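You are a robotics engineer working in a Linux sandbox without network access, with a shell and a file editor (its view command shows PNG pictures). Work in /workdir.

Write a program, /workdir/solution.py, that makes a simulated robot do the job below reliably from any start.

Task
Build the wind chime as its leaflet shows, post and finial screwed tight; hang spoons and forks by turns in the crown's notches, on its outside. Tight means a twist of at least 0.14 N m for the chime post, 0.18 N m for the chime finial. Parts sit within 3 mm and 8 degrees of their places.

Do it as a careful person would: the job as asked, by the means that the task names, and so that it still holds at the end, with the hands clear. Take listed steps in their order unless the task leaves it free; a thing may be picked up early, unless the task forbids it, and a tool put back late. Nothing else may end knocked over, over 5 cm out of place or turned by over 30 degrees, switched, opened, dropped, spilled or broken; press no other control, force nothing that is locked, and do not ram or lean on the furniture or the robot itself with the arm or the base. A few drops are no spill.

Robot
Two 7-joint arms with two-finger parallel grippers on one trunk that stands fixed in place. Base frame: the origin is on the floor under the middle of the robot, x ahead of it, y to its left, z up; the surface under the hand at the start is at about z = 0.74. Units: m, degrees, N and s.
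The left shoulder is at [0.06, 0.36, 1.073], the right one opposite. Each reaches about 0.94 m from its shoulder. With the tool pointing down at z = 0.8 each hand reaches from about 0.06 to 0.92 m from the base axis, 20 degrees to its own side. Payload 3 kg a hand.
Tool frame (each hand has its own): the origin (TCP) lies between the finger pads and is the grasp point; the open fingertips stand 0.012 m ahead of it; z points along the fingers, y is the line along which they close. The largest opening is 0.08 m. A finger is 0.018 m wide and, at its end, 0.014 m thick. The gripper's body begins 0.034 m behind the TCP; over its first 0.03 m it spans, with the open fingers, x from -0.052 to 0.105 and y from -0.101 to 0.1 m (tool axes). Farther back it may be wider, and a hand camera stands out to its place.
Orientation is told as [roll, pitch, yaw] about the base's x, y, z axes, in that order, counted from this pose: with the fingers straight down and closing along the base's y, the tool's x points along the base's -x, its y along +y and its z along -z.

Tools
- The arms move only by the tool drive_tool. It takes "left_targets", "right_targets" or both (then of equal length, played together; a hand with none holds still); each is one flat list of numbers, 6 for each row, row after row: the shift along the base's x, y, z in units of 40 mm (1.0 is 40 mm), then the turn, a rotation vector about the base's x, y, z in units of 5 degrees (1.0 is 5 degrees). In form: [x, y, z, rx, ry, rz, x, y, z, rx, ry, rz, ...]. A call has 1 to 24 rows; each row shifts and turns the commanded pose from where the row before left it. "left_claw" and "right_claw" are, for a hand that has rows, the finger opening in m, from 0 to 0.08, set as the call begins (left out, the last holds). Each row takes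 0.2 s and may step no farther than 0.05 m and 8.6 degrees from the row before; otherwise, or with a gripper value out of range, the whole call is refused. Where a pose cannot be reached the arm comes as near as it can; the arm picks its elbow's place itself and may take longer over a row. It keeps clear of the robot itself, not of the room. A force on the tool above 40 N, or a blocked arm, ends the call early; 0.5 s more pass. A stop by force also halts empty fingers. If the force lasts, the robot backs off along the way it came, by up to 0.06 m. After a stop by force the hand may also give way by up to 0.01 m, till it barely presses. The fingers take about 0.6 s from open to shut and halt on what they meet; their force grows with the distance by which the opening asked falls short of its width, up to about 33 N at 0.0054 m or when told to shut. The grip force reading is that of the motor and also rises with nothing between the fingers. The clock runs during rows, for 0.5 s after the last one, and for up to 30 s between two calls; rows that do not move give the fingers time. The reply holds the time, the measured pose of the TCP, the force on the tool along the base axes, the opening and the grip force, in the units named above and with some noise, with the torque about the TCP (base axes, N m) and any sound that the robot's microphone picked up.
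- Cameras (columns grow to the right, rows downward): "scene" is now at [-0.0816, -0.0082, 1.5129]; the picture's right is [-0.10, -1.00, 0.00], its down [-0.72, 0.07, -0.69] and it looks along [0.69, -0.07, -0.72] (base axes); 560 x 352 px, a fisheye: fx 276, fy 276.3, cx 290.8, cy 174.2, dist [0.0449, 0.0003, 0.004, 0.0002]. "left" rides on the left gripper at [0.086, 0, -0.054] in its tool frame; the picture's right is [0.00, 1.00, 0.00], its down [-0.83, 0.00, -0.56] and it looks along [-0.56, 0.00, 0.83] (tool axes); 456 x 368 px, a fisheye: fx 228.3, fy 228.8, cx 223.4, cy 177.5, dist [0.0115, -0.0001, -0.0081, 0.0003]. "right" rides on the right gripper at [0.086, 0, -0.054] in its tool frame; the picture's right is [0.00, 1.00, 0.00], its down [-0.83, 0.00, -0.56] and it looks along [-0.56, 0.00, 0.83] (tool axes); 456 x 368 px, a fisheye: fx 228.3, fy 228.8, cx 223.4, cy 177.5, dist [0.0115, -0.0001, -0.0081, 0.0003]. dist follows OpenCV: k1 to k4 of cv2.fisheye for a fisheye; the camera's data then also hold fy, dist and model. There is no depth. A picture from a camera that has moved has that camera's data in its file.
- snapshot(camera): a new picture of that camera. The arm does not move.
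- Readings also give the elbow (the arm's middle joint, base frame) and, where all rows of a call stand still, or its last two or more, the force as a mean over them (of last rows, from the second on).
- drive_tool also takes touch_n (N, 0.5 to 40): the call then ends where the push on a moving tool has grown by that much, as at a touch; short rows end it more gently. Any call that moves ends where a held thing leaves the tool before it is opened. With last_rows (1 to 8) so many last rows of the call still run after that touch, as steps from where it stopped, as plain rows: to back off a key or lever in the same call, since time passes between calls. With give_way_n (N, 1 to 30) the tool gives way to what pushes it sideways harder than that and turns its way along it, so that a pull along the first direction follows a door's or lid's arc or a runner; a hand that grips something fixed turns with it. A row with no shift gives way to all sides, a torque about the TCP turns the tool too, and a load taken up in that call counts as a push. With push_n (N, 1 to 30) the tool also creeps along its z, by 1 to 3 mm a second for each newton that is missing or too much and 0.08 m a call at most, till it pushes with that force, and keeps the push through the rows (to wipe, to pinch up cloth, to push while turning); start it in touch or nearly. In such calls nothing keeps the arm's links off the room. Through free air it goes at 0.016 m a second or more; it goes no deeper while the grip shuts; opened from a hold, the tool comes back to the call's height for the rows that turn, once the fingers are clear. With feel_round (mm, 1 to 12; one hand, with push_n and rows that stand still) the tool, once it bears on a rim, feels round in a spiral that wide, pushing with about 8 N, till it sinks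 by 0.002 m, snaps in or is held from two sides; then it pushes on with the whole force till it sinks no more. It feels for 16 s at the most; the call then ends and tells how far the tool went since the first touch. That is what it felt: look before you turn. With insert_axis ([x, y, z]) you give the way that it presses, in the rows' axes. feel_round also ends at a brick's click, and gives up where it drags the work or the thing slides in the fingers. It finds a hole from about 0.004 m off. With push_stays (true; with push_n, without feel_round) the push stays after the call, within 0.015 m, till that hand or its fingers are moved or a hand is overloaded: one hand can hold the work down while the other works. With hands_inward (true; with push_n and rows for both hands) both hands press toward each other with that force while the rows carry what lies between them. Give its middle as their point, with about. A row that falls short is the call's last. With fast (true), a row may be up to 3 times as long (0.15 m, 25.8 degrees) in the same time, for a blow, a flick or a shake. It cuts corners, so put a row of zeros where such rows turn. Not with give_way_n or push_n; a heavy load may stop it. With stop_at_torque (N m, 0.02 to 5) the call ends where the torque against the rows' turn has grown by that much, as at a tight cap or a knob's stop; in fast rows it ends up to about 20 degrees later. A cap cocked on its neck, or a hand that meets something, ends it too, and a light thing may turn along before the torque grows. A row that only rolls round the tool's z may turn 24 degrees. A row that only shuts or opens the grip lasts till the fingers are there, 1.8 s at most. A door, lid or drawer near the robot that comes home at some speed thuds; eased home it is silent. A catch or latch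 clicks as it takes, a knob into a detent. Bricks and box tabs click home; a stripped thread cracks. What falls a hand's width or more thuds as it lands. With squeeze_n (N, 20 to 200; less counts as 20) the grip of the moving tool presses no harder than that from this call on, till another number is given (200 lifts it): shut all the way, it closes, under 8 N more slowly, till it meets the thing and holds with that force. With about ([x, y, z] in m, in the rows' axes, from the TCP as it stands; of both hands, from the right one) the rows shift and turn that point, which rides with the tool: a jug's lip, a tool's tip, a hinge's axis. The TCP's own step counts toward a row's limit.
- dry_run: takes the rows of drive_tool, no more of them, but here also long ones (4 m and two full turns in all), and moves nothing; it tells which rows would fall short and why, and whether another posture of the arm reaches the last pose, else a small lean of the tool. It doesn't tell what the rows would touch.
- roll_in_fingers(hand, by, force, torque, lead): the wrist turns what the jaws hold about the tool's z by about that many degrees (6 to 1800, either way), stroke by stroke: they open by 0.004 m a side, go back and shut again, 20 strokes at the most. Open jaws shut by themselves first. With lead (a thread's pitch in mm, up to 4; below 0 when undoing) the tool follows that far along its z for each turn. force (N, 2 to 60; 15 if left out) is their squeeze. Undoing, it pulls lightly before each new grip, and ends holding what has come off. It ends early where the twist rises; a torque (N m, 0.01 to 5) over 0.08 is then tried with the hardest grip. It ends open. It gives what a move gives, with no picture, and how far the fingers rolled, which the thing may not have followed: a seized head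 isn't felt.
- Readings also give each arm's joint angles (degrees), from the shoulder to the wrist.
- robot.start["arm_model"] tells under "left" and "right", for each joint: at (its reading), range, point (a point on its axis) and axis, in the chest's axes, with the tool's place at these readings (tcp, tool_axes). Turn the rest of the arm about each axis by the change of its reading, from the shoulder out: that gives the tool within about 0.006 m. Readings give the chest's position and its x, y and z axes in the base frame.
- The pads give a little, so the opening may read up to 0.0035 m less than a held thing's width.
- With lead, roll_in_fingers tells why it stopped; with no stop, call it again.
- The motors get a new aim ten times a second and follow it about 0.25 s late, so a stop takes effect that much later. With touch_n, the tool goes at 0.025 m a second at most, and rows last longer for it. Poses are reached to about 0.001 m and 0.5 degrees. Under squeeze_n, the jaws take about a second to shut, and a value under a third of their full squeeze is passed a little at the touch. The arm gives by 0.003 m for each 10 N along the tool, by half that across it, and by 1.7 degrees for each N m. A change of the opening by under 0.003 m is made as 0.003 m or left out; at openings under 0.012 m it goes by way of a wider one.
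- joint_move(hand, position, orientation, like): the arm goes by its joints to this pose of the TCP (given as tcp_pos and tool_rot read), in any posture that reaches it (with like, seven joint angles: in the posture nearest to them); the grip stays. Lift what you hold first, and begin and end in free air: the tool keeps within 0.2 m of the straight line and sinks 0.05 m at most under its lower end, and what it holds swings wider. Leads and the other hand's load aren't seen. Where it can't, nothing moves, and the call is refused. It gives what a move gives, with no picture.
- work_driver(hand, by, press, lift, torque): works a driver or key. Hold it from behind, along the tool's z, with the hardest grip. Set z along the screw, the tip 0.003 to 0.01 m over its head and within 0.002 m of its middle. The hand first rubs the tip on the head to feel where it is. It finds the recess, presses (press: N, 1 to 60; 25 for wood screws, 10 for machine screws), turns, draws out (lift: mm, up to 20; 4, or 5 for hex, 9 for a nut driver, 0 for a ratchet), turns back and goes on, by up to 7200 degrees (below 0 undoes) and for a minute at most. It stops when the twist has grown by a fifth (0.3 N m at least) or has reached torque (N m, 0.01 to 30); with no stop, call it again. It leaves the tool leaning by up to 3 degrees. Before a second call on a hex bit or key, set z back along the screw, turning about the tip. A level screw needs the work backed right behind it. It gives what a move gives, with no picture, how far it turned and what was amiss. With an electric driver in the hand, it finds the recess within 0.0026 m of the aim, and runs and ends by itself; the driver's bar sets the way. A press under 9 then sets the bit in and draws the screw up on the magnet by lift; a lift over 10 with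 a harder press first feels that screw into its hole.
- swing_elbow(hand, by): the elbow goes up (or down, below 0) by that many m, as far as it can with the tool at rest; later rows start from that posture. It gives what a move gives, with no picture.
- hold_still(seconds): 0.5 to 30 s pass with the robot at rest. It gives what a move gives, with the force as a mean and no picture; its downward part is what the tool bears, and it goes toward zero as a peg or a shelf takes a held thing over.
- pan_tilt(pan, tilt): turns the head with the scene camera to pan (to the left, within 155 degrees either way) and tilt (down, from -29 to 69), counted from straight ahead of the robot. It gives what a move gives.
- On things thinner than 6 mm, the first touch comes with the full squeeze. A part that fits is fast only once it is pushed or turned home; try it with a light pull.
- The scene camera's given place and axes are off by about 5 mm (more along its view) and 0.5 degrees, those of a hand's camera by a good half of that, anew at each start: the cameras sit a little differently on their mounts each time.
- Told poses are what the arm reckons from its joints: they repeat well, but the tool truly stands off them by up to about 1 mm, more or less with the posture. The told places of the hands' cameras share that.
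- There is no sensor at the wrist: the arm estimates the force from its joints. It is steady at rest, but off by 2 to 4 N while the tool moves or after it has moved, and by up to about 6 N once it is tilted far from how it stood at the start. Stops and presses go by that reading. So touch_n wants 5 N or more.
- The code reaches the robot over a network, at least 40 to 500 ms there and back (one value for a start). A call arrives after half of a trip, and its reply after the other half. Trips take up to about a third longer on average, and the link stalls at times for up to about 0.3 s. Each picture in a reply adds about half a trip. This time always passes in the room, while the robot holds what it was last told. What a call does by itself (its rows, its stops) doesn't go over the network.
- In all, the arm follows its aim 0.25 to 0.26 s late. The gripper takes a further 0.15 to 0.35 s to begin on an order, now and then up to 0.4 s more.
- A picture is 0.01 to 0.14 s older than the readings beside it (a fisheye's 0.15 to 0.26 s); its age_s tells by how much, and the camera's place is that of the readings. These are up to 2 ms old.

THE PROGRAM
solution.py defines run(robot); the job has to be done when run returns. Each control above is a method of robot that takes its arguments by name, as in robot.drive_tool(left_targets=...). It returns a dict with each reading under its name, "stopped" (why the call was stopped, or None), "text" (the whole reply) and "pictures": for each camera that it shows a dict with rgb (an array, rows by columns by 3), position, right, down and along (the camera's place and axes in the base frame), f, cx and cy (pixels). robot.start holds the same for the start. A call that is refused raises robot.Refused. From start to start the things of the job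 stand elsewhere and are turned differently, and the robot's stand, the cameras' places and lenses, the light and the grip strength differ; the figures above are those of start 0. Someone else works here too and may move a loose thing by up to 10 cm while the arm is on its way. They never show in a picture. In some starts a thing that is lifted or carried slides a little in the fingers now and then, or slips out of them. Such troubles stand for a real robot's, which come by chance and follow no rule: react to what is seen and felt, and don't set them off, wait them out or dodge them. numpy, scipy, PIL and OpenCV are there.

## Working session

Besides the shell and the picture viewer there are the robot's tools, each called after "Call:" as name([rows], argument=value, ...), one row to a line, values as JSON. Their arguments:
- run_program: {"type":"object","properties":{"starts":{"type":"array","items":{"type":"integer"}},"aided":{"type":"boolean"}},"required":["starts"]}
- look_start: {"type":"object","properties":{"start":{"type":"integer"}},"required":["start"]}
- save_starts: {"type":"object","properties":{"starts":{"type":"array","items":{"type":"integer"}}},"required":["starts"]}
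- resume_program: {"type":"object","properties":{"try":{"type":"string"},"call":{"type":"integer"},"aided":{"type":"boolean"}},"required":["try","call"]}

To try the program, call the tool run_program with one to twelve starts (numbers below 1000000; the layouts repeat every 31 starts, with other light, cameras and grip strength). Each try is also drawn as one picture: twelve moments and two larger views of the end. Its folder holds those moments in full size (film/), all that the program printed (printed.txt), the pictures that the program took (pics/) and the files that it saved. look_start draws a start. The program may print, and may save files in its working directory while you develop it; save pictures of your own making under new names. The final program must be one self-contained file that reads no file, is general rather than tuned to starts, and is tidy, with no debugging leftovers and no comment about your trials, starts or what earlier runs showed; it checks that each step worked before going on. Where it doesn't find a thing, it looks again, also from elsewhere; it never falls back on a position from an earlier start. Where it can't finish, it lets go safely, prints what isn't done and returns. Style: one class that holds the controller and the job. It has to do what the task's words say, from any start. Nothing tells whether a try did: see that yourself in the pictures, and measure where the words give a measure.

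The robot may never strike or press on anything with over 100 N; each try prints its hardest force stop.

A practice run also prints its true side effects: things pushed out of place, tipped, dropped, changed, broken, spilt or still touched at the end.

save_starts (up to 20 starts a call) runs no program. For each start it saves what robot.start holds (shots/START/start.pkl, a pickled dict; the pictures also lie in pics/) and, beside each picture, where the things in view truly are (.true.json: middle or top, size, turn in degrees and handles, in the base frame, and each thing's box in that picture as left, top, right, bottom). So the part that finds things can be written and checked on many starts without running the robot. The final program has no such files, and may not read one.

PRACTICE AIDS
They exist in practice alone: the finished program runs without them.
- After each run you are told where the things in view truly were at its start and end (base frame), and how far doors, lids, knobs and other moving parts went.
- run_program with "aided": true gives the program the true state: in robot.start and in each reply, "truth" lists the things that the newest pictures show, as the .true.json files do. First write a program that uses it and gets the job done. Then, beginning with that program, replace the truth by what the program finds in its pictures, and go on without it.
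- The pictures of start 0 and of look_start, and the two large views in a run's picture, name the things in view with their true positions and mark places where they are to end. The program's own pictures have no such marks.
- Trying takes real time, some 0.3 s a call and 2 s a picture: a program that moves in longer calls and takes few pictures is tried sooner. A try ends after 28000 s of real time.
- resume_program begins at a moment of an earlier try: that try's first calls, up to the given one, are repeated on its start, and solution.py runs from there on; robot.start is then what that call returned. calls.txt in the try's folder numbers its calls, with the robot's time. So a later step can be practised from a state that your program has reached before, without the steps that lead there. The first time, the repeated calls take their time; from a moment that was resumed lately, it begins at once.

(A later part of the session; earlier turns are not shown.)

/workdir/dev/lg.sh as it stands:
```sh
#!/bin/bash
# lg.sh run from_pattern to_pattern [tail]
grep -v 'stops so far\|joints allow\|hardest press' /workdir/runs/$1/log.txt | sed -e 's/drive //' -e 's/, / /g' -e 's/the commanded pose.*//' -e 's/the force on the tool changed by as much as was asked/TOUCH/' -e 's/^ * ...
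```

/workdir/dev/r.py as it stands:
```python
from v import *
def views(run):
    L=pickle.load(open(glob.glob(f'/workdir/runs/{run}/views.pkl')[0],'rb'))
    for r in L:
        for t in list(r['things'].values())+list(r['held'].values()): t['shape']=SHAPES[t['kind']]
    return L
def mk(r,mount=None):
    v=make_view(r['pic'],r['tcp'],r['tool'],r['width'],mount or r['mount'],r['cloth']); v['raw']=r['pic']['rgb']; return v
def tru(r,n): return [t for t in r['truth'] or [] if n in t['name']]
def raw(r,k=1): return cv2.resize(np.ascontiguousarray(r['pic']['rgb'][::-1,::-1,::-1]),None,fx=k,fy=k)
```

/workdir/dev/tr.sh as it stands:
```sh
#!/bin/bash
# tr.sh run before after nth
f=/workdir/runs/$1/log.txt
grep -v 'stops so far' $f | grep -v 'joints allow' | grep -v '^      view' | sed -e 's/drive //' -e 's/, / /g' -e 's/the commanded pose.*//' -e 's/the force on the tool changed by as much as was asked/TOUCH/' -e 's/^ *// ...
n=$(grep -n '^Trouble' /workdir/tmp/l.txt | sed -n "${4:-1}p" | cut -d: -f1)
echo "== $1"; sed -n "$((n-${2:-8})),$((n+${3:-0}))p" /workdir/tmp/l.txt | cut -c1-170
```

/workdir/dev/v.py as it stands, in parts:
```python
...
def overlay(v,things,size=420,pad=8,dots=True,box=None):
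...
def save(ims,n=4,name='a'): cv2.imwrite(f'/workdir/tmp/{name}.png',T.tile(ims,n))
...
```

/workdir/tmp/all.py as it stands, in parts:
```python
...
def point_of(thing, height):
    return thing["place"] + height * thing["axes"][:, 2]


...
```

Call:
run_program(starts=[14,15,16,17,18,19,20,21,22,23,24,25], aided=true)

```text
start 14: the program ran to its end; ended at 569 s after 275 calls; force stops 0; side effects: chime bead1 is still touched; picture: runs/030_start14/film.png
truly, at the start (base frame, m): chime foot middle [0.79, -0.039, 0.757], turned -53.0 degrees; clapper disc middle [0.672, 0.359, 0.756], turned 123.0 degrees; copper tube middle [0.82, 0.325, 0.783], turned -90.0 degrees; chime bead middle [0.736, 0.234, 0.758], turned 164.0 degrees; copper crown middle [0.844, 0.2, 0.757], turned -90.0 degrees; chime bead middle [0.639, 0.2, 0.758], turned -157.0 degrees; chime dome middle [0.714, 0.175, 0.761], turned -90.0 degrees; chime spoon middle [0.744, -0.204, 0.831], turned -83.0 degrees; chime fork middle [0.827, -0.222, 0.831], turned -83.0 degrees; chime spoon middle [0.75, -0.257, 0.831], turned -83.0 degrees; chime fork middle [0.833, -0.276, 0.831], turned -83.0 degrees; chime spoon middle [0.756, -0.311, 0.831], turned -83.0 degrees; chime fork middle [0.839, -0.33, 0.831], turned -83.0 degrees; chime spoon middle [0.763, -0.365, 0.831], turned -83.0 degrees; chime fork middle [0.845, -0.383, 0.831], turned -83.0 degrees; chime post middle [0.89, 0.324, 0.864], turned -90.0 degrees
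truly, at the end (base frame, m): chime foot middle [0.647, -0.03, 0.757], turned -107.0 degrees; clapper disc middle [0.648, -0.029, 0.82], turned 4.0 degrees; copper tube middle [0.647, -0.029, 0.863], turned -176.0 degrees; chime bead middle [0.736, 0.234, 0.758], turned 164.0 degrees; copper crown middle [0.844, 0.2, 0.757], turned -90.0 degrees; chime bead middle [0.635, 0.161, 0.947], turned 164.0 degrees; chime dome middle [0.714, 0.175, 0.761], turned -90.0 degrees; chime spoon middle [0.744, -0.204, 0.831], turned -83.0 degrees; chime fork middle [0.827, -0.222, 0.831], turned -83.0 degrees; chime spoon middle [0.75, -0.257, 0.831], turned -83.0 degrees; chime fork middle [0.833, -0.276, 0.831], turned -83.0 degrees; chime spoon middle [0.756, -0.311, 0.831], turned -83.0 degrees; chime fork middle [0.839, -0.33, 0.831], turned -83.0 degrees; chime spoon middle [0.763, -0.365, 0.831], turned -83.0 degrees; chime fork middle [0.845, -0.383, 0.831], turned -83.0 degrees; chime post middle [0.647, -0.03, 0.878], turned -166.0 degrees
Trouble: the left arm fell short
Trouble: the left arm fell short
Trouble: the left arm fell short
Trouble: the left arm fell short
Not done: put on the bead 1, put on the crown, put on the bead 2, put on the dome, screw on the finial, find the notches, hang spoon 1, hang spoon 2, hang spoon 3, hang spoon 4, hang fork 1, hang fork 2, hang fork 3, hang fork 4, take the hand clear

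END cpu 12

start 15: the program ran to its end; ended at 569 s after 414 calls; force stops 0; side effects: chime post is still touched; picture: runs/030_start15/film.png
truly, at the start (base frame, m): chime foot middle [0.748, -0.039, 0.757], turned -99.0 degrees; clapper disc middle [0.586, 0.338, 0.756], turned 179.0 degrees; copper tube middle [0.771, 0.308, 0.783], turned -89.0 degrees; chime bead middle [0.693, 0.313, 0.758], turned 97.0 degrees; copper crown middle [0.797, 0.183, 0.757], turned -89.0 degrees; chime bead middle [0.579, 0.265, 0.758], turned 130.0 degrees; chime dome middle [0.674, 0.212, 0.761], turned -158.0 degrees; chime spoon middle [0.678, -0.187, 0.831], turned -113.0 degrees; chime fork middle [0.741, -0.244, 0.831], turned -113.0 degrees; chime spoon middle [0.657, -0.237, 0.831], turned -113.0 degrees; chime fork middle [0.72, -0.294, 0.831], turned -113.0 degrees; chime spoon middle [0.636, -0.287, 0.831], turned -113.0 degrees; chime fork middle [0.699, -0.344, 0.831], turned -113.0 degrees; chime spoon middle [0.615, -0.337, 0.831], turned -113.0 degrees; chime fork middle [0.678, -0.394, 0.831], turned -113.0 degrees; chime post middle [0.841, 0.309, 0.864], turned -89.0 degrees
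truly, at the end (base frame, m): chime foot middle [0.611, 0.016, 0.757], turned -100.0 degrees; clapper disc middle [0.586, 0.338, 0.756], turned 179.0 degrees; copper tube middle [0.771, 0.308, 0.783], turned -89.0 degrees; chime bead middle [0.693, 0.313, 0.758], turned 97.0 degrees; copper crown middle [0.797, 0.183, 0.757], turned -89.0 degrees; chime bead middle [0.579, 0.265, 0.758], turned 130.0 degrees; chime dome middle [0.674, 0.212, 0.761], turned -158.0 degrees; chime spoon middle [0.678, -0.187, 0.831], turned -113.0 degrees; chime fork middle [0.741, -0.244, 0.831], turned -113.0 degrees; chime spoon middle [0.657, -0.237, 0.831], turned -113.0 degrees; chime fork middle [0.72, -0.294, 0.831], turned -113.0 degrees; chime spoon middle [0.636, -0.287, 0.831], turned -113.0 degrees; chime fork middle [0.699, -0.344, 0.831], turned -113.0 degrees; chime spoon middle [0.615, -0.337, 0.831], turned -113.0 degrees; chime fork middle [0.678, -0.394, 0.831], turned -113.0 degrees; chime post middle [0.607, 0.017, 0.926], turned -113.0 degrees
Trouble: the post does not go on
Trouble: the post does not go on
Trouble: the post does not go on
Trouble: the post does not go on
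Not done: screw on the post, put on the disc, put on the tube, put on the bead 1, put on the crown, put on the bead 2, put on the dome, screw on the finial, find the notches, hang spoon 1, hang spoon 2, hang spoon 3, hang spoon 4, hang fork 1, hang fork 2, hang fork 3, hang fork 4, take the hand clear

END cpu 11

start 16: the program ran to its end; ended at 1525 s after 717 calls; force stops 0; side effects: none; picture: runs/030_start16/film.png
truly, at the start (base frame, m): chime foot middle [0.758, -0.068, 0.757], turned -77.0 degrees; clapper disc middle [0.64, 0.245, 0.756], turned -90.0 degrees; copper tube middle [0.775, 0.265, 0.783], turned -90.0 degrees; chime bead middle [0.568, 0.306, 0.75], turned -124.0 degrees; copper crown middle [0.8, 0.14, 0.757], turned -90.0 degrees; chime bead middle [0.717, 0.359, 0.75], turned -32.0 degrees; chime dome middle [0.659, 0.128, 0.761], turned -123.0 degrees; chime spoon middle [0.656, -0.261, 0.831], turned -90.0 degrees; chime fork middle [0.736, -0.289, 0.831], turned -90.0 degrees; chime spoon middle [0.656, -0.315, 0.831], turned -90.0 degrees; chime fork middle [0.737, -0.343, 0.831], turned -90.0 degrees; chime spoon middle [0.657, -0.369, 0.831], turned -90.0 degrees; chime fork middle [0.737, -0.397, 0.831], turned -90.0 degrees; chime spoon middle [0.657, -0.423, 0.831], turned -90.0 degrees; chime fork middle [0.737, -0.451, 0.831], turned -90.0 degrees; chime post middle [0.845, 0.265, 0.864], turned -90.0 degrees
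truly, at the end (base frame, m): chime foot middle [0.606, -0.03, 0.757], turned -75.0 degrees; clapper disc middle [0.606, -0.03, 0.82], turned 179.0 degrees; copper tube middle [0.606, -0.031, 0.863], turned 179.0 degrees; chime bead middle [0.606, -0.031, 0.946], turned -141.0 degrees; copper crown middle [0.606, -0.03, 0.927], turned -108.0 degrees; chime bead middle [0.606, -0.03, 0.908], turned -31.0 degrees; chime dome middle [0.606, -0.03, 0.969], turned 158.0 degrees; chime spoon middle [0.539, -0.008, 0.884], turned -109.0 degrees; chime fork middle [0.574, 0.033, 0.884], turned -156.0 degrees; chime spoon middle [0.583, -0.097, 0.884], turned -19.0 degrees; chime fork middle [0.543, -0.062, 0.884], turned -65.0 degrees; chime spoon middle [0.673, -0.053, 0.884], turned 71.0 degrees; chime fork middle [0.637, -0.093, 0.884], turned 26.0 degrees; chime spoon middle [0.628, 0.037, 0.884], turned 161.0 degrees; chime fork middle [0.672, -0.007, 0.889], turned 115.0 degrees; chime post middle [0.606, -0.03, 0.878], turned -120.0 degrees
Trouble: the finial does not go down its thread

END cpu 22

start 17: the program ran to its end; ended at 1706 s after 752 calls; force stops 0; side effects: none; picture: runs/030_start17/film.png
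truly, at the start (base frame, m): chime foot middle [0.783, -0.143, 0.757], turned 177.0 degrees; clapper disc middle [0.64, 0.195, 0.756], turned -90.0 degrees; copper tube middle [0.775, 0.215, 0.783], turned -90.0 degrees; chime bead middle [0.69, 0.304, 0.75], turned 152.0 degrees; copper crown middle [0.8, 0.09, 0.757], turned -90.0 degrees; chime bead middle [0.635, 0.124, 0.758], turned 12.0 degrees; chime dome middle [0.67, 0.065, 0.761], turned -90.0 degrees; chime spoon middle [0.749, -0.281, 0.831], turned -114.0 degrees; chime fork middle [0.811, -0.339, 0.831], turned -114.0 degrees; chime spoon middle [0.727, -0.33, 0.831], turned -114.0 degrees; chime fork middle [0.789, -0.389, 0.831], turned -114.0 degrees; chime spoon middle [0.705, -0.38, 0.831], turned -114.0 degrees; chime fork middle [0.767, -0.438, 0.831], turned -114.0 degrees; chime spoon middle [0.683, -0.429, 0.831], turned -114.0 degrees; chime fork middle [0.744, -0.487, 0.831], turned -114.0 degrees; chime post middle [0.845, 0.215, 0.864], turned -90.0 degrees
truly, at the end (base frame, m): chime foot middle [0.605, -0.086, 0.757], turned 151.0 degrees; clapper disc middle [0.605, -0.086, 0.82], turned 178.0 degrees; copper tube middle [0.605, -0.085, 0.863], turned 175.0 degrees; chime bead middle [0.605, -0.086, 0.908], turned 165.0 degrees; copper crown middle [0.605, -0.085, 0.927], turned -109.0 degrees; chime bead middle [0.605, -0.086, 0.946], turned -7.0 degrees; chime dome middle [0.605, -0.086, 0.969], turned -108.0 degrees; chime spoon middle [0.538, -0.063, 0.884], turned -109.0 degrees; chime fork middle [0.575, -0.024, 0.884], turned -153.0 degrees; chime spoon middle [0.582, -0.15, 0.884], turned -18.0 degrees; chime fork middle [0.542, -0.116, 0.884], turned -63.0 degrees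; chime spoon middle [0.67, -0.107, 0.884], turned 71.0 degrees; chime fork middle [0.635, -0.148, 0.884], turned 26.0 degrees; chime spoon middle [0.628, -0.019, 0.884], turned 161.0 degrees; chime fork middle [0.668, -0.055, 0.884], turned 117.0 degrees; chime post middle [0.605, -0.086, 0.878], turned -141.0 degrees

END cpu 23

start 18: the program ran to its end; ended at 1731 s after 852 calls; force stops 0; side effects: none; picture: runs/030_start18/film.png
truly, at the start (base frame, m): chime foot middle [0.837, 0.034, 0.757], turned 157.0 degrees; clapper disc middle [0.717, 0.474, 0.748], turned 70.0 degrees; copper tube middle [0.775, 0.365, 0.783], turned -90.0 degrees; chime bead middle [0.629, 0.309, 0.758], turned 27.0 degrees; copper crown middle [0.8, 0.24, 0.757], turned -90.0 degrees; chime bead middle [0.533, 0.363, 0.75], turned 39.0 degrees; chime dome middle [0.67, 0.215, 0.761], turned -90.0 degrees; chime spoon middle [0.713, -0.134, 0.831], turned -102.0 degrees; chime fork middle [0.785, -0.178, 0.831], turned -102.0 degrees; chime spoon middle [0.701, -0.186, 0.831], turned -102.0 degrees; chime fork middle [0.774, -0.231, 0.831], turned -102.0 degrees; chime spoon middle [0.69, -0.239, 0.831], turned -102.0 degrees; chime fork middle [0.762, -0.284, 0.831], turned -102.0 degrees; chime spoon middle [0.678, -0.292, 0.831], turned -102.0 degrees; chime fork middle [0.751, -0.336, 0.831], turned -102.0 degrees; chime post middle [0.845, 0.365, 0.864], turned -90.0 degrees
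truly, at the end (base frame, m): chime foot middle [0.597, 0.051, 0.757], turned 121.0 degrees; clapper disc middle [0.597, 0.051, 0.82], turned -36.0 degrees; copper tube middle [0.597, 0.05, 0.863], turned 151.0 degrees; chime bead middle [0.597, 0.05, 0.946], turned 5.0 degrees; copper crown middle [0.596, 0.05, 0.927], turned -96.0 degrees; chime bead middle [0.597, 0.051, 0.908], turned 8.0 degrees; chime dome middle [0.597, 0.05, 0.969], turned -142.0 degrees; chime spoon middle [0.553, 0.104, 0.884], turned -141.0 degrees; chime fork middle [0.604, 0.12, 0.884], turned 174.0 degrees; chime spoon middle [0.542, 0.007, 0.884], turned -52.0 degrees; chime fork middle [0.527, 0.057, 0.884], turned -88.0 degrees; chime spoon middle [0.639, -0.004, 0.884], turned 40.0 degrees; chime fork middle [0.588, -0.02, 0.884], turned -7.0 degrees; chime spoon middle [0.65, 0.093, 0.884], turned 129.0 degrees; chime fork middle [0.665, 0.042, 0.884], turned 83.0 degrees; chime post middle [0.597, 0.051, 0.878], turned -174.0 degrees
Trouble: the tube slipped out of the fingers
Trouble: the left hand met something

END cpu 29

start 19: the program ran to its end; ended at 1430 s after 705 calls; force stops 0; side effects: none; picture: runs/030_start19/film.png
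truly, at the start (base frame, m): chime foot middle [0.747, -0.058, 0.757], turned -17.0 degrees; clapper disc middle [0.653, 0.247, 0.756], turned 94.0 degrees; copper tube middle [0.825, 0.265, 0.783], turned -90.0 degrees; chime bead middle [0.634, 0.34, 0.75], turned -108.0 degrees; copper crown middle [0.85, 0.14, 0.757], turned -90.0 degrees; chime bead middle [0.704, 0.354, 0.75], turned 124.0 degrees; chime dome middle [0.72, 0.115, 0.761], turned -90.0 degrees; chime spoon middle [0.793, -0.241, 0.831], turned -97.0 degrees; chime fork middle [0.869, -0.279, 0.831], turned -97.0 degrees; chime spoon middle [0.787, -0.295, 0.831], turned -97.0 degrees; chime fork middle [0.862, -0.333, 0.831], turned -97.0 degrees; chime spoon middle [0.78, -0.349, 0.831], turned -97.0 degrees; chime fork middle [0.856, -0.386, 0.831], turned -97.0 degrees; chime spoon middle [0.773, -0.402, 0.831], turned -97.0 degrees; chime fork middle [0.849, -0.44, 0.831], turned -97.0 degrees; chime post middle [0.895, 0.265, 0.864], turned -90.0 degrees
truly, at the end (base frame, m): chime foot middle [0.65, -0.049, 0.757], turned -32.0 degrees; clapper disc middle [0.65, -0.049, 0.82], turned 3.0 degrees; copper tube middle [0.651, -0.05, 0.863], turned -173.0 degrees; chime bead middle [0.651, -0.05, 0.946], turned -89.0 degrees; copper crown middle [0.65, -0.05, 0.927], turned -104.0 degrees; chime bead middle [0.65, -0.05, 0.908], turned 139.0 degrees; chime dome middle [0.65, -0.049, 0.969], turned -148.0 degrees; chime spoon middle [0.615, 0.009, 0.884], turned -149.0 degrees; chime fork middle [0.667, 0.018, 0.884], turned 166.0 degrees; chime spoon middle [0.591, -0.086, 0.884], turned -58.0 degrees; chime fork middle [0.582, -0.034, 0.884], turned -103.0 degrees; chime spoon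 middle [0.687, -0.109, 0.884], turned 32.0 degrees; chime fork middle [0.634, -0.117, 0.884], turned -13.0 degrees; chime spoon middle [0.71, -0.013, 0.884], turned 121.0 degrees; chime fork middle [0.719, -0.066, 0.884], turned 76.0 degrees; chime post middle [0.65, -0.049, 0.878], turned -119.0 degrees

END cpu 24

start 20: the program ran to its end; ended at 972 s after 599 calls; force stops 0; side effects: none; picture: runs/030_start20/film.png
truly, at the start (base frame, m): chime foot middle [0.838, -0.066, 0.757], turned 5.0 degrees; clapper disc middle [0.571, 0.137, 0.755], turned 27.0 degrees; copper tube middle [0.775, 0.265, 0.783], turned -90.0 degrees; chime bead middle [0.721, 0.285, 0.758], turned -62.0 degrees; copper crown middle [0.8, 0.14, 0.757], turned -90.0 degrees; chime bead middle [0.635, 0.353, 0.75], turned 54.0 degrees; chime dome middle [0.706, 0.36, 0.753], turned 163.0 degrees; chime spoon middle [0.626, -0.209, 0.831], turned -80.0 degrees; chime fork middle [0.71, -0.223, 0.831], turned -80.0 degrees; chime spoon middle [0.635, -0.263, 0.831], turned -80.0 degrees; chime fork middle [0.719, -0.276, 0.831], turned -80.0 degrees; chime spoon middle [0.645, -0.316, 0.831], turned -80.0 degrees; chime fork middle [0.728, -0.329, 0.831], turned -80.0 degrees; chime spoon middle [0.654, -0.369, 0.831], turned -80.0 degrees; chime fork middle [0.738, -0.383, 0.831], turned -80.0 degrees; chime post middle [0.845, 0.265, 0.864], turned -90.0 degrees
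truly, at the end (base frame, m): chime foot middle [0.648, -0.022, 0.757], turned 6.0 degrees; clapper disc middle [0.648, -0.021, 0.82], turned 4.0 degrees; copper tube middle [0.649, -0.022, 0.863], turned -177.0 degrees; chime bead middle [0.649, -0.021, 0.908], turned -20.0 degrees; copper crown middle [0.648, -0.022, 0.927], turned -100.0 degrees; chime bead middle [0.649, -0.022, 0.946], turned -26.0 degrees; chime dome middle [0.706, 0.36, 0.753], turned 163.0 degrees; chime spoon middle [0.626, -0.209, 0.831], turned -80.0 degrees; chime fork middle [0.71, -0.223, 0.831], turned -80.0 degrees; chime spoon middle [0.635, -0.263, 0.831], turned -80.0 degrees; chime fork middle [0.719, -0.276, 0.831], turned -80.0 degrees; chime spoon middle [0.645, -0.316, 0.831], turned -80.0 degrees; chime fork middle [0.728, -0.329, 0.831], turned -80.0 degrees; chime spoon middle [0.654, -0.369, 0.831], turned -80.0 degrees; chime fork middle [0.738, -0.383, 0.831], turned -80.0 degrees; chime post middle [0.648, -0.022, 0.878], turned -127.0 degrees
Trouble: the disc does not go on
Trouble: the dome could not be grasped
Trouble: the dome could not be grasped
Trouble: the dome could not be grasped
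Trouble: the dome could not be grasped
Not done: put on the dome, screw on the finial, find the notches, hang spoon 1, hang spoon 2, hang spoon 3, hang spoon 4, hang fork 1, hang fork 2, hang fork 3, hang fork 4, take the hand clear

END cpu 21

start 21: the program ran to its end; ended at 955 s after 585 calls; force stops 0; side effects: chime clapper is still touched; picture: runs/030_start21/film.png
truly, at the start (base frame, m): chime foot middle [0.733, -0.013, 0.757], turned -10.0 degrees; clapper disc middle [0.595, 0.344, 0.756], turned -75.0 degrees; copper tube middle [0.766, 0.331, 0.783], turned -82.0 degrees; chime bead middle [0.681, 0.319, 0.758], turned -171.0 degrees; copper crown middle [0.809, 0.211, 0.757], turned -82.0 degrees; chime bead middle [0.63, 0.273, 0.758], turned 91.0 degrees; chime dome middle [0.666, 0.19, 0.761], turned -154.0 degrees; chime spoon middle [0.69, -0.144, 0.831], turned -91.0 degrees; chime fork middle [0.77, -0.173, 0.831], turned -91.0 degrees; chime spoon middle [0.689, -0.198, 0.831], turned -91.0 degrees; chime fork middle [0.769, -0.227, 0.831], turned -91.0 degrees; chime spoon middle [0.688, -0.252, 0.831], turned -91.0 degrees; chime fork middle [0.768, -0.281, 0.831], turned -91.0 degrees; chime spoon middle [0.688, -0.306, 0.831], turned -91.0 degrees; chime fork middle [0.767, -0.335, 0.831], turned -91.0 degrees; chime post middle [0.836, 0.341, 0.864], turned -82.0 degrees
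truly, at the end (base frame, m): chime foot middle [0.597, 0.015, 0.757], turned -23.0 degrees; clapper disc middle [0.603, 0.014, 1.036], turned -75.0 degrees; copper tube middle [0.766, 0.331, 0.783], turned -82.0 degrees; chime bead middle [0.681, 0.319, 0.758], turned -171.0 degrees; copper crown middle [0.809, 0.211, 0.757], turned -82.0 degrees; chime bead middle [0.63, 0.273, 0.758], turned 91.0 degrees; chime dome middle [0.666, 0.19, 0.761], turned -154.0 degrees; chime spoon middle [0.69, -0.144, 0.831], turned -91.0 degrees; chime fork middle [0.77, -0.173, 0.831], turned -91.0 degrees; chime spoon middle [0.689, -0.198, 0.831], turned -91.0 degrees; chime fork middle [0.769, -0.227, 0.831], turned -91.0 degrees; chime spoon middle [0.688, -0.252, 0.831], turned -91.0 degrees; chime fork middle [0.768, -0.281, 0.831], turned -91.0 degrees; chime spoon middle [0.688, -0.306, 0.831], turned -91.0 degrees; chime fork middle [0.767, -0.335, 0.831], turned -91.0 degrees; chime post middle [0.597, 0.015, 0.878], turned -122.0 degrees
Trouble: the disc does not go on
Trouble: the disc does not go on
Trouble: the disc does not go on
Trouble: the disc does not go on
Not done: put on the disc, put on the tube, put on the bead 1, put on the crown, put on the bead 2, put on the dome, screw on the finial, find the notches, hang spoon 1, hang spoon 2, hang spoon 3, hang spoon 4, hang fork 1, hang fork 2, hang fork 3, hang fork 4, take the hand clear

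END cpu 15

start 22: the program ran to its end; ended at 1458 s after 706 calls; force stops 0; side effects: none; picture: runs/030_start22/film.png
truly, at the start (base frame, m): chime foot middle [0.752, -0.071, 0.757], turned -12.0 degrees; clapper disc middle [0.601, 0.369, 0.748], turned 161.0 degrees; copper tube middle [0.773, 0.259, 0.783], turned -87.0 degrees; chime bead middle [0.693, 0.347, 0.75], turned -13.0 degrees; copper crown middle [0.804, 0.135, 0.757], turned -87.0 degrees; chime bead middle [0.664, 0.275, 0.758], turned -31.0 degrees; chime dome middle [0.675, 0.104, 0.761], turned -87.0 degrees; chime spoon middle [0.688, -0.299, 0.831], turned -73.0 degrees; chime fork middle [0.772, -0.303, 0.831], turned -73.0 degrees; chime spoon middle [0.703, -0.351, 0.831], turned -73.0 degrees; chime fork middle [0.788, -0.355, 0.831], turned -73.0 degrees; chime spoon middle [0.719, -0.402, 0.831], turned -73.0 degrees; chime fork middle [0.804, -0.406, 0.831], turned -73.0 degrees; chime spoon middle [0.734, -0.454, 0.831], turned -73.0 degrees; chime fork middle [0.819, -0.458, 0.831], turned -73.0 degrees; chime post middle [0.843, 0.262, 0.864], turned -87.0 degrees
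truly, at the end (base frame, m): chime foot middle [0.609, -0.047, 0.757], turned -15.0 degrees; clapper disc middle [0.609, -0.046, 0.82], turned 46.0 degrees; copper tube middle [0.609, -0.046, 0.863], turned -179.0 degrees; chime bead middle [0.609, -0.046, 0.908], turned 0.0 degrees; copper crown middle [0.609, -0.046, 0.927], turned -106.0 degrees; chime bead middle [0.609, -0.047, 0.946], turned 33.0 degrees; chime dome middle [0.609, -0.047, 0.969], turned -63.0 degrees; chime spoon middle [0.541, -0.026, 0.884], turned -107.0 degrees; chime fork middle [0.575, 0.015, 0.884], turned -152.0 degrees; chime spoon middle [0.59, -0.114, 0.884], turned -17.0 degrees; chime fork middle [0.548, -0.08, 0.884], turned -63.0 degrees; chime spoon middle [0.677, -0.066, 0.884], turned 74.0 degrees; chime fork middle [0.643, -0.108, 0.884], turned 30.0 degrees; chime spoon middle [0.629, 0.021, 0.884], turned 164.0 degrees; chime fork middle [0.671, -0.013, 0.884], turned 119.0 degrees; chime post middle [0.609, -0.047, 0.878], turned -129.0 degrees

END cpu 23

start 23: the program ran to its end; ended at 1499 s after 814 calls; force stops 0; side effects: none; picture: runs/030_start23/film.png
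truly, at the start (base frame, m): chime foot middle [0.695, -0.183, 0.757], turned -55.0 degrees; clapper disc middle [0.639, 0.274, 0.748], turned 9.0 degrees; copper tube middle [0.775, 0.165, 0.783], turned -90.0 degrees; chime bead middle [0.712, 0.189, 0.758], turned 20.0 degrees; copper crown middle [0.8, 0.04, 0.757], turned -90.0 degrees; chime bead middle [0.562, 0.112, 0.75], turned 158.0 degrees; chime dome middle [0.596, 0.051, 0.761], turned 95.0 degrees; chime spoon middle [0.712, -0.338, 0.831], turned -101.0 degrees; chime fork middle [0.785, -0.382, 0.831], turned -101.0 degrees; chime spoon middle [0.701, -0.391, 0.831], turned -101.0 degrees; chime fork middle [0.774, -0.434, 0.831], turned -101.0 degrees; chime spoon middle [0.69, -0.444, 0.831], turned -101.0 degrees; chime fork middle [0.763, -0.487, 0.831], turned -101.0 degrees; chime spoon middle [0.68, -0.497, 0.831], turned -101.0 degrees; chime fork middle [0.752, -0.54, 0.831], turned -101.0 degrees; chime post middle [0.845, 0.165, 0.864], turned -90.0 degrees
truly, at the end (base frame, m): chime foot middle [0.618, -0.13, 0.757], turned -109.0 degrees; clapper disc middle [0.618, -0.129, 0.82], turned -94.0 degrees; copper tube middle [0.618, -0.129, 0.863], turned 176.0 degrees; chime bead middle [0.618, -0.13, 0.908], turned -45.0 degrees; copper crown middle [0.618, -0.129, 0.927], turned -110.0 degrees; chime bead middle [0.617, -0.13, 0.946], turned 132.0 degrees; chime dome middle [0.618, -0.13, 0.969], turned 79.0 degrees; chime spoon middle [0.589, -0.067, 0.884], turned -155.0 degrees; chime fork middle [0.641, -0.065, 0.884], turned 159.0 degrees; chime spoon middle [0.556, -0.158, 0.884], turned -66.0 degrees; chime fork middle [0.553, -0.105, 0.884], turned -111.0 degrees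; chime spoon middle [0.646, -0.192, 0.884], turned 24.0 degrees; chime fork middle [0.594, -0.194, 0.884], turned -22.0 degrees; chime spoon middle [0.681, -0.1, 0.884], turned 114.0 degrees; chime fork middle [0.683, -0.152, 0.884], turned 69.0 degrees; chime post middle [0.618, -0.13, 0.878], turned -169.0 degrees
Trouble: the finial slipped out of the fingers
Trouble: the bead 1 slipped out of the fingers
Trouble: the bead 2 could not be grasped

END cpu 28

start 24: the program ran to its end; ended at 616 s after 352 calls; force stops 0; side effects: none; picture: runs/030_start24/film.png
truly, at the start (base frame, m): chime foot middle [0.788, -0.085, 0.757], turned 127.0 degrees; clapper disc middle [0.691, 0.221, 0.756], turned -143.0 degrees; copper tube middle [0.825, 0.265, 0.783], turned -90.0 degrees; chime bead middle [0.764, 0.361, 0.75], turned 59.0 degrees; copper crown middle [0.85, 0.14, 0.757], turned -90.0 degrees; chime bead middle [0.666, 0.127, 0.758], turned -116.0 degrees; chime dome middle [0.692, 0.382, 0.753], turned 150.0 degrees; chime spoon middle [0.671, -0.266, 0.831], turned -74.0 degrees; chime fork middle [0.755, -0.27, 0.831], turned -74.0 degrees; chime spoon middle [0.686, -0.317, 0.831], turned -74.0 degrees; chime fork middle [0.771, -0.322, 0.831], turned -74.0 degrees; chime spoon middle [0.701, -0.369, 0.831], turned -74.0 degrees; chime fork middle [0.786, -0.373, 0.831], turned -74.0 degrees; chime spoon middle [0.716, -0.421, 0.831], turned -74.0 degrees; chime fork middle [0.801, -0.425, 0.831], turned -74.0 degrees; chime post middle [0.895, 0.265, 0.864], turned -90.0 degrees
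truly, at the end (base frame, m): chime foot middle [0.649, -0.047, 0.757], turned 113.0 degrees; clapper disc middle [0.681, 0.143, 0.771], turned -163.0 degrees; copper tube middle [0.825, 0.265, 0.783], turned -90.0 degrees; chime bead middle [0.764, 0.361, 0.75], turned 59.0 degrees; copper crown middle [0.85, 0.14, 0.757], turned -90.0 degrees; chime bead middle [0.666, 0.126, 0.758], turned -116.0 degrees; chime dome middle [0.692, 0.382, 0.753], turned 150.0 degrees; chime spoon middle [0.671, -0.266, 0.831], turned -74.0 degrees; chime fork middle [0.755, -0.27, 0.831], turned -74.0 degrees; chime spoon middle [0.686, -0.317, 0.831], turned -74.0 degrees; chime fork middle [0.771, -0.322, 0.831], turned -74.0 degrees; chime spoon middle [0.701, -0.369, 0.831], turned -74.0 degrees; chime fork middle [0.786, -0.373, 0.831], turned -74.0 degrees; chime spoon middle [0.716, -0.421, 0.831], turned -74.0 degrees; chime fork middle [0.801, -0.425, 0.831], turned -74.0 degrees; chime post middle [0.649, -0.047, 0.878], turned -115.0 degrees
Trouble: the foot could not be grasped
Trouble: the disc slipped out of the fingers
Trouble: the disc could not be grasped
Trouble: the disc could not be grasped
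Trouble: the disc could not be grasped
Not done: put on the disc, put on the tube, put on the bead 1, put on the crown, put on the bead 2, put on the dome, screw on the finial, find the notches, hang spoon 1, hang spoon 2, hang spoon 3, hang spoon 4, hang fork 1, hang fork 2, hang fork 3, hang fork 4, take the hand clear

END cpu 14

start 25: the program ran to its end; ended at 1366 s after 698 calls; force stops 0; side effects: none; picture: runs/030_start25/film.png
truly, at the start (base frame, m): chime foot middle [0.824, -0.085, 0.757], turned -128.0 degrees; clapper disc middle [0.6, 0.336, 0.753], turned 51.0 degrees; copper tube middle [0.775, 0.265, 0.783], turned -90.0 degrees; chime bead middle [0.691, 0.367, 0.75], turned -118.0 degrees; copper crown middle [0.8, 0.14, 0.757], turned -90.0 degrees; chime bead middle [0.6, 0.234, 0.758], turned 2.0 degrees; chime dome middle [0.677, 0.189, 0.761], turned -8.0 degrees; chime spoon middle [0.663, -0.264, 0.831], turned -91.0 degrees; chime fork middle [0.742, -0.293, 0.831], turned -91.0 degrees; chime spoon middle [0.662, -0.318, 0.831], turned -91.0 degrees; chime fork middle [0.741, -0.347, 0.831], turned -91.0 degrees; chime spoon middle [0.661, -0.372, 0.831], turned -91.0 degrees; chime fork middle [0.741, -0.401, 0.831], turned -91.0 degrees; chime spoon middle [0.66, -0.426, 0.831], turned -91.0 degrees; chime fork middle [0.74, -0.455, 0.831], turned -91.0 degrees; chime post middle [0.845, 0.265, 0.864], turned -90.0 degrees
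truly, at the end (base frame, m): chime foot middle [0.604, -0.03, 0.757], turned -160.0 degrees; clapper disc middle [0.604, -0.029, 0.82], turned 1.0 degrees; copper tube middle [0.604, -0.03, 0.863], turned 179.0 degrees; chime bead middle [0.603, -0.03, 0.946], turned -155.0 degrees; copper crown middle [0.604, -0.03, 0.927], turned -104.0 degrees; chime bead middle [0.604, -0.03, 0.908], turned -31.0 degrees; chime dome middle [0.604, -0.029, 0.969], turned -29.0 degrees; chime spoon middle [0.536, -0.013, 0.884], turned -104.0 degrees; chime fork middle [0.568, 0.029, 0.884], turned -148.0 degrees; chime spoon middle [0.587, -0.097, 0.884], turned -14.0 degrees; chime fork middle [0.544, -0.066, 0.884], turned -59.0 degrees; chime spoon middle [0.67, -0.047, 0.884], turned 77.0 degrees; chime fork middle [0.639, -0.09, 0.884], turned 31.0 degrees; chime spoon middle [0.621, 0.037, 0.884], turned 168.0 degrees; chime fork middle [0.665, 0.006, 0.884], turned 120.0 degrees; chime post middle [0.604, -0.03, 0.878], turned -154.0 degrees

END cpu 24
```

```bash
cd /workdir; dev/tr.sh 030_start14 7 8; dev/lg.sh 030_start15 'fit_post' 'Trouble' 400 | grep -v '^\.\|^view\|^>>' | cut -c1-110 | tail -24
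```

```text
== 030_start14
#269 carry_near left (-33.62,28.2)
.270 l t560 [0.6397 0.1592 0.7947] [0.1 -28.0 -33.7] F [0.3 -0.3 0.2] Tz 0.19 w 0.0226 37.1 q 23 43 -18 106 -102 -22 87
#270 check_held left
held [-0.7  0.1  0. ] [1.6 2.8 0. ] 0.78
#271 sight_tip -33.62 0.255 0.06
.272 l t564 [0.6391 0.1598 0.9206] [0.2 -28.8 -33.7] F [0.9 -1.1 -0.4] Tz 0.06 w 0.0226 37.5 q 33 33 -28 100 -128 -32 118
>> 272 left hand out of reach approached as far as the arm can: row 12 (row 12: joint 6 7 at its end (1 is at the shoulder); short by 0.013 m and 0.0 degrees)
Trouble: the left arm fell short
#272 recover
.273 l t566 [0.6377 0.1598 0.9315] [0.3 -29.3 -33.7] F [0.6 -1.3 -1.4] Tz -0.02 w 0.0226 37.1 q 34 32 -29 100 -129 -33 119
>> 273 left hand out of reach approached as far as the arm can: row 4 (row 4: joint 6 7 at its end (1 is at the shoulder); short by 0.006 m and 1.0 degrees)
Trouble: the left arm fell short
#273 recover
.274 l t567 [0.6361 0.1605 0.9428] [0.5 -29.7 -34.3] F [0.9 -1.9 -1.3] Tz 0.08 w 0.0226 37.0 q 34 31 -30 100 -129 -33 119
>> 274 left hand out of reach approached as far as the arm can: row 4 (row 4: joint 6 7 at its end (1 is at the shoulder); short by 0.006 m and 1.0 degrees)
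Trouble: the left arm fell short
close post [0.8404 0.3092 0.7474] [0.002 -0.003 1. ] 0.58
close post [0.8406 0.3092 0.7468] [0.006 -0.003 1. ] 0.57
#121 carry_near left (-31.94,8.273)
#123 check_held left
held [-0.5 0.1 -0.1] [0.1 0.1 0. ] 0.57
#124 sight_tip -31.94 0.034 0
tip [0.6096 0.0171 0.7412] 0.58
#129 check_held left
held [0.6 -0.3 0. ] [-0.1 -0.1 0. ] 0.59
#131 peck [0.6096 0.0171 0.7752] (-31.94,8.277) 0 0.0007
peck 0 0 0 [0.2 -0. -1.2] [-0.6 -0.2 -0.7] True
peck 0 -1 0 [-0.4 -0.2 -1.2] [-0.8 0.8 -0.2] True
peck 0 1 0 [0. 0.4 -1.2] [-1.0 0.4 0.2] True
peck 0 0 1 [0.3 0.6 -1.2] [-1.3 1.2 -0.1] True
peck 0 0 -1 [0.4 -1.2 -1.2] [-0.5 2.1 -1.6] True
peck 0 -1 -1 [-0.4 -0.8 -1.2] [0.6 1.5 -0.8] True
peck 0 1 1 [0.9 0.7 -1.1] [-0.3 2.2 0.1] True
peck 0 -1 1 [-0.5 1.1 -1.2] [-0.3 1.5 0.7] True
peck 0 1 -1 [0.4 -0.8 -1.1] [-1.0 1.8 0.0] True
peck 0 -2 0 [-1.8 0.3 -1.1] [-1.9 2.5 -0.4] True
peck 0 2 0 [1.7 0.3 -1.2] [-1.0 0.5 -1.4] True
peck 0 0 2 [0.5 1.6 -1.1] [-0.7 1.1 -0.7] True
peck 0 0 -2 [-0.4 -0.7 -1. ] [-1.0 0.9 -0.7] True
Trouble: the post does not go on
```

```bash
cd /workdir/dev && cat > t36.py <<'EOF'
from r import *
s,name=sys.argv[1:3]; L=views(s); ims=[]
for i,r in enumerate(L):
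    t=r['held'].get('left')
    if t is None or t['name']!=name: continue
    b=dict(t,place=r['tcp']+r['tool']@t['place'],axes=r['tool']@t['axes']); H=t['shape']['profile'][:,1].max()
    T=tru(r,name.split()[0]); F=tru(r,'foot'); P=tru(r,'post')
    if len(ims)<int(sys.argv[3]): print(i,r['stage'][-10:],[((x['centre']-point_of(b,H/2))*1000).round(1).tolist()+[x.get('tilt')] for x in T],'foot',[((x['centre']-r['things']['foot']['place'])*1000).round(1)[:2] for x in F+P*(name!='post')])
    v=mk(r); f=r['things']['foot']
    ims.append(overlay(v,[b,f if name=='post' else r['things']['post']],330,box=(b['place'] if 'check' in r['stage'] else point_of(f,0.034 if name=='post' else 0.25),45)))
save(ims[:4],4)
EOF
python t36.py 030_start15 post 4; grep '^mount' ../runs/030_start15/log.txt | cut -c1-120
```

```text
31 _held left [[-0.5, 0.2, -0.6, 0]] foot [array([-0.8,  0. ])]
32 /sight_tip [[-0.3, -0.4, 0.4, 0]] foot [array([-0.8,  0. ])]
33 /sight_tip [[-0.4, -0.1, -0.1, 1]] foot [array([-0.8,  0. ])]
34 _held left [[-0.4, -0.1, -1.1, 1]] foot [array([ 1.4, -1.1])]
mount left [ 86.19  -0.27 -59.23] [0.57, 0.66, 0.57] [0.7974 0.183  0.7476]
mount right [ 84.85   1.08 -52.15] [0.71, 0.49] [ 0.7464 -0.0372  0.74  ]
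mount right [ 81.86   2.49 -55.29] [0.66] [ 0.7477 -0.0391  0.7402]
mount left [ 85.47  -0.33 -60.81] [0.52] [0.6118 0.016  0.7412]
```

View /workdir/tmp/a.png

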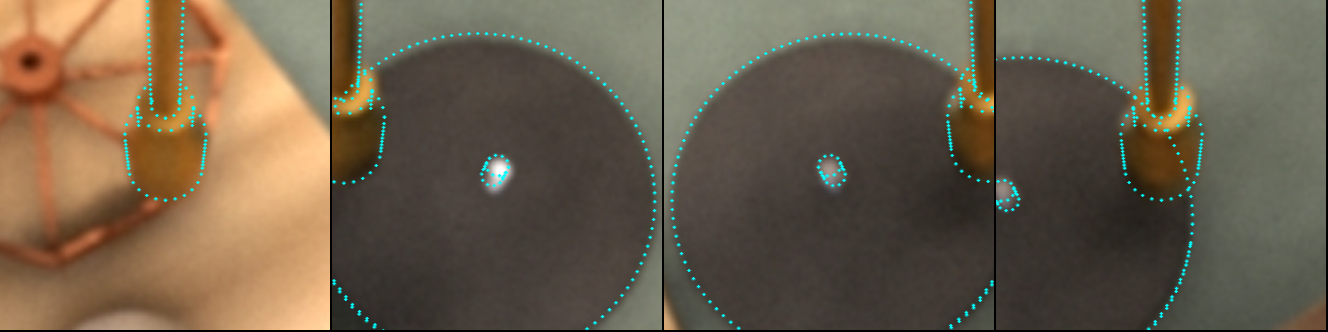

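```bash
cd /workdir/dev && python t36.py 030_start21 disc 4;  grep '^mount' ../runs/030_start21/log.txt | cut -c1-120; ./lg.sh 030_start21 'stack_part disc' 'Trouble' 400 | grep '^close\|^held\|^tip\|^peck' | cut -c1-60 | paste -sd' ' | sed 's/peck//g' | cut -c1-1300;  echo; ./lg.sh 030_start20 'stack_part disc' 'stack_part tube' 400 | grep '^close\|^held\|^tip\|^peck' | cut -d']' -f1 | paste -sd' ' | sed 's/peck//g' | cut -c1-1500
```

```text
48 _held left [[1.3, -1.0, -2.0, 1]] foot [array([-2.8, -0.4]), array([-2.8, -0.4])]
49 /sight_tip [[0.7, 0.3, -2.1, 0]] foot [array([-2.8, -0.4]), array([-2.8, -0.4])]
50 /sight_tip [[1.1, -0.3, -1.6, 0]] foot [array([-2.8, -0.4]), array([-2.8, -0.4])]
51 _held left [[1.1, -0.3, -1.6, 0]] foot [array([-4.2,  0.3]), array([-4.2,  0.3])]
mount left [ 87.92  -0.29 -61.69] [0.71, 0.76, 0.73] [0.8094 0.2111 0.7476]
mount right [ 89.47   5.21 -52.08] [0.68, 0.51] [ 0.7344 -0.0127  0.7401]
mount left [ 87.79  -1.22 -62.33] [0.67] [ 0.7325 -0.0129  0.7407]
mount right [ 85.54   4.65 -56.07] [0.63] [0.6012 0.0146 0.7404]
close disc [0.5935 0.3436 0.7494] [0.002 -0.004 1. ] 0.72 close disc [0.5935 0.3436 0.7504] [0.011 -0.003 1. ] 0.6 close disc [0.5936 0.3436 0.7504] [0.011 -0.002 1. ] 0.58 held [0.4 -0.6 -0.5] [-0.2 -0.3 -0. ] 0.59 tip [0.6012 0.0147 0.7392] 0.52 held [0.2 -0.2 -0.2] [0.2 -0.1 -0. ] 0.64  0 0 0 [0.6 0.2 1.2] [0.5 2.1 0.5] True  0 -1 0 [-0.4 0.2 1.1] [0.6 1.2 0.0] True  0 1 0 [0.8 -0.1 1.2] [1.1 0.6 0.6] True  0 0 1 [0.1 1.2 1.2] [0.8 1.2 0.3] True  0 0 -1 [0.1 -0.2 1.1] [0.4 0.5 -0.6] True  0 -1 -1 [-0.4 -1.2 0.9] [0.5 0.1 0.8] True  0 1 1 [0.6 0.8 1.2] [0.8 1.6 0.8] True  0 -1 1 [-0.9 0.5 1. ] [1.0 1.1 -0.5] True  0 1 -1 [1.3 -0.4 0.9] [0.6 1.4 0.0] True  0 -2 0 [-1.3 0.2 1. ] [0.7 2.6 -0.1] True  0 2 0 [1.7 0.4 0.8] [-1.0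 2.2 -0.7] True  0 0 2 [0.3 1.3 0.8] [0.0 0.7 -1.2] True  0 0 -2 [0.9 -1.2 0.9] [0.1 1.3 -0.9] True

close disc [0.5721 0.1377 0.7482 close disc [0.5721 0.1379 0.7487 close disc [0.5721 0.1378 0.7486 held [0.9 0. 1.  tip [0.6459 -0.0211 0.7398 held [0.1 -0.1 -0.1  0 0 0 [0.9 0.4 0.4  0 -1 0 [-0.2 0.6 1.   0 1 0 [0.5 -0.2 0.6  0 0 1 [0.8 0.9 0.4  0 0 -1 [1. -1. 0.8  0 -1 -1 [-0.8 -0.9 1.1  0 1 1 [1.5 1. -1.9  0 -1 1 [-0.2 1. 0.9  0 1 -1 [1.2 -0.9 1.   0 -2 0 [-1.4 0.4 0.9  0 2 0 [1.2 -0.8 0.7  0 0 2 [0. 1.3 0.9  0 0 -2 [-0.2 -1.7 0.8 close disc [0.7929 0.3929 0.742  close disc [0.793 0.393 0.7418 close disc [0.7931 0.393 0.7419 held [0.6 0. -0.4 tip [0.6483 -0.0216 0.7392 held [0. -0.2 -0.6  0 0 0 [-0.2 -0.1 -6.7  0.0115 0 0 [-0.1 0.1 -18.1
```

View /workdir/tmp/a.png

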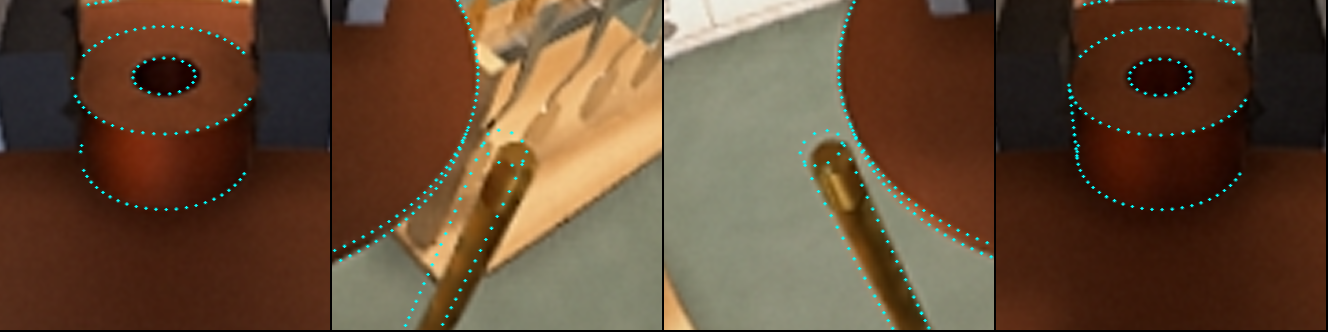

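```bash
cd /workdir/dev && f(){ ./lg.sh "$@" | grep -v '^view\|^\.' | cut -c1-100 | paste -sd'|' | cut -c1-${N:-700}; echo; }; N=900 f 030_start20 'stack_part dome' 'Trouble' 400; f 030_start24 'place_foot' 'Trouble' 400; N=1000 f 030_start23 'stack_part bead 2' 'Trouble' 400; ./tr.sh 030_start18 5 0 2; ./lg.sh 030_start16 'fit_finial' 'Trouble' 12 | cut -c1-140
```

```text
#478 stack_part dome|#478 thread dome 0.255 0.039|#478 take_part dome 0.255|#478 make_room dome . [0.648 -0.0214 0.7401]|#478 grasp left dome .|#478 close_in left dome .|close dome [0.7042 0.3593 0.741 ] [-0.175 -0.085 0.981] 0.38|close dome [0.7042 0.3594 0.7413] [-0.198 -0.099 0.975] 0.33|#484 search left dome|cand dome [0.695 0.359 0.74 ] 0.85 0.32 [-0. -0.02 1. ]|cand dome [0.785 0.464 0.74 ] 0.37 0.2 [0.1 -0. 1. ]|cand dome [0.599 0.287 0.748] 0.25 0.17 [0.03 -0. 1. ]|cand dome [0.716 0.461 0.74 ] 0.24 0.15 [-0.01 0.01 1. ]|cand dome [0.635 0.467 0.74 ] 0.24 0.18 [0.02 0.01 1. ]|#489 close_in left dome .|close dome [0.696 0.3585 0.7434] [0.05 -0.023 0.998] 0.27|#493 search left dome|cand dome [0.696 0.359 0.74 ] 0.84 0.33 [-0.03 -0.06 1. ]|cand dome [0.783 0.464 0.74 ] 0.38 0.18 [-0.01 -0. 1. ]|cand dome [0.714 0.461 0.74 ] 0.27 0.14 [0.02 -0. 1. ]|cand dome [0.834 0.461 0.74 ] 0.26

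#41 place_foot|spot [0.652 -0.048 0.74 ] 0.021 0.6692312081784593|#41 clear_way [0.652 -0.048 0.74]|#41 make_room finial . [0.652 -0.048 0.74]|#41 study_finial|finial [0.6846 0.0289 0.7527] 66 90 0.74 0.65|#48 lay_aside finial [0.652 -0.048 0.74]|#48 grasp left finial .|#48 close_in left finial .|#48 study_finial|close finial [0.6846 0.0289 0.7526] [0.407 0.914 0. ] 0.62|close finial [0.6846 0.0289 0.7526] [0.407 0.914 0. ] 0.64|close finial [0.6846 0.0289 0.7526] [0.407 0.914 0. ] 0.62|#61 put_down [0.652 -0.048 0.74]|#67 release left|#69 park left|#72 slide_foot [0.652 -0.048 0.74]|#72 study_foot right|#82 calibrate right (foot)|mount right [85.25 2.07 -46.92] [0.15] [0.7877 -0.0829 0.74 ]

#333 stack_part bead 2|#333 thread bead 2 0.255 0.059|#333 take_part bead 2 0.255|#333 make_room bead 2 . [0.6165 -0.128 0.7404]|#333 grasp left bead 2 .|#333 close_in left bead 2 .|close bead 2 [0.5627 0.1121 0.7388] [0. 0. 1.] 0.36|close bead 2 [0.5636 0.1115 0.7387] [0. 0. 1.] 0.34|#339 search left bead 2|cand bead 2 [0.56 0.115 0.74 ] 0.87 0.59 [0. 0. 1.]|#344 close_in left bead 2 .|close bead 2 [0.5624 0.1119 0.7412] [0. 0. 1.] 0.56|close bead 2 [0.5617 0.1117 0.7424] [0. 0. 1.] 0.49|>> 350 stopped in row 7 (left hand): TOUCH; |#351 search left bead 2|cand bead 2 [0.559 0.112 0.74 ] 0.87 0.59 [0. 0. 1.]|#356 close_in left bead 2 .|close bead 2 [0.5627 0.1118 0.7409] [0. 0. 1.] 0.55|close bead 2 [0.5617 0.1118 0.7422] [0. 0. 1.] 0.51|>> 362 stopped in row 7 (left hand): TOUCH; |#363 search left bead 2|cand bead 2 [0.559 0.112 0.74 ] 0.87 0.61 [0. 0. 1.]|Trouble: the bead 2 could not be grasped

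== 030_start18
close finial [0.6859 0.3267 0.7607] [ 0.565 -0.825  0.   ] 0.58
.549 l t1009 [0.6971 0.3195 0.7864] [1.3 45.1 -55.5] F [-0.9 0.4 0.0] Tz -0.23 w 0.0417 0.0 q 23 60 -15 70 -18 84 -38
>> 549 the left forearm leant on something up to 46 N
>> 549 hardest press of base trunk or arm so far: 46 N
>> 549 stopped in row 6 (left hand): the arm was blocked (forearm on something outside); 
Trouble: the left hand met something
>> 457 fingers rolled: 930.0
>> 457 strokes: 6
#457 roll finial 1080
.458 roll_ l t990 [0.6064 -0.031 0.9937] [0.1 -0.9 -63.5] F [-0.2 -1.2 -0.1] Tz -0.19 w 0.0397 0.1 q 20 26 18 96 -9 59 -23
>> 458 fingers rolled: 539.0
>> 458 strokes: 9
#458 roll finial 1080
.459 roll_ l t1056 [0.6061 -0.0302 0.9934] [0.0 1.4 106.0] F [-0.5 -0.3 -0.4] Tz -0.17 w 0.0406 0.1 q -4 34 48 95 -27 62 -202
>> 459 fingers rolled: 910.0
>> 459 strokes: 8
.460 l t1058 [0.606 -0.0301 1.0433] [0.0 1.4 106.0] F [-1.2 -1.0 0.2] Tz -0.16 w 0.0406 0.1 q -5 31 50 92 -25 68 -204
Trouble: the finial does not go down its thread
```

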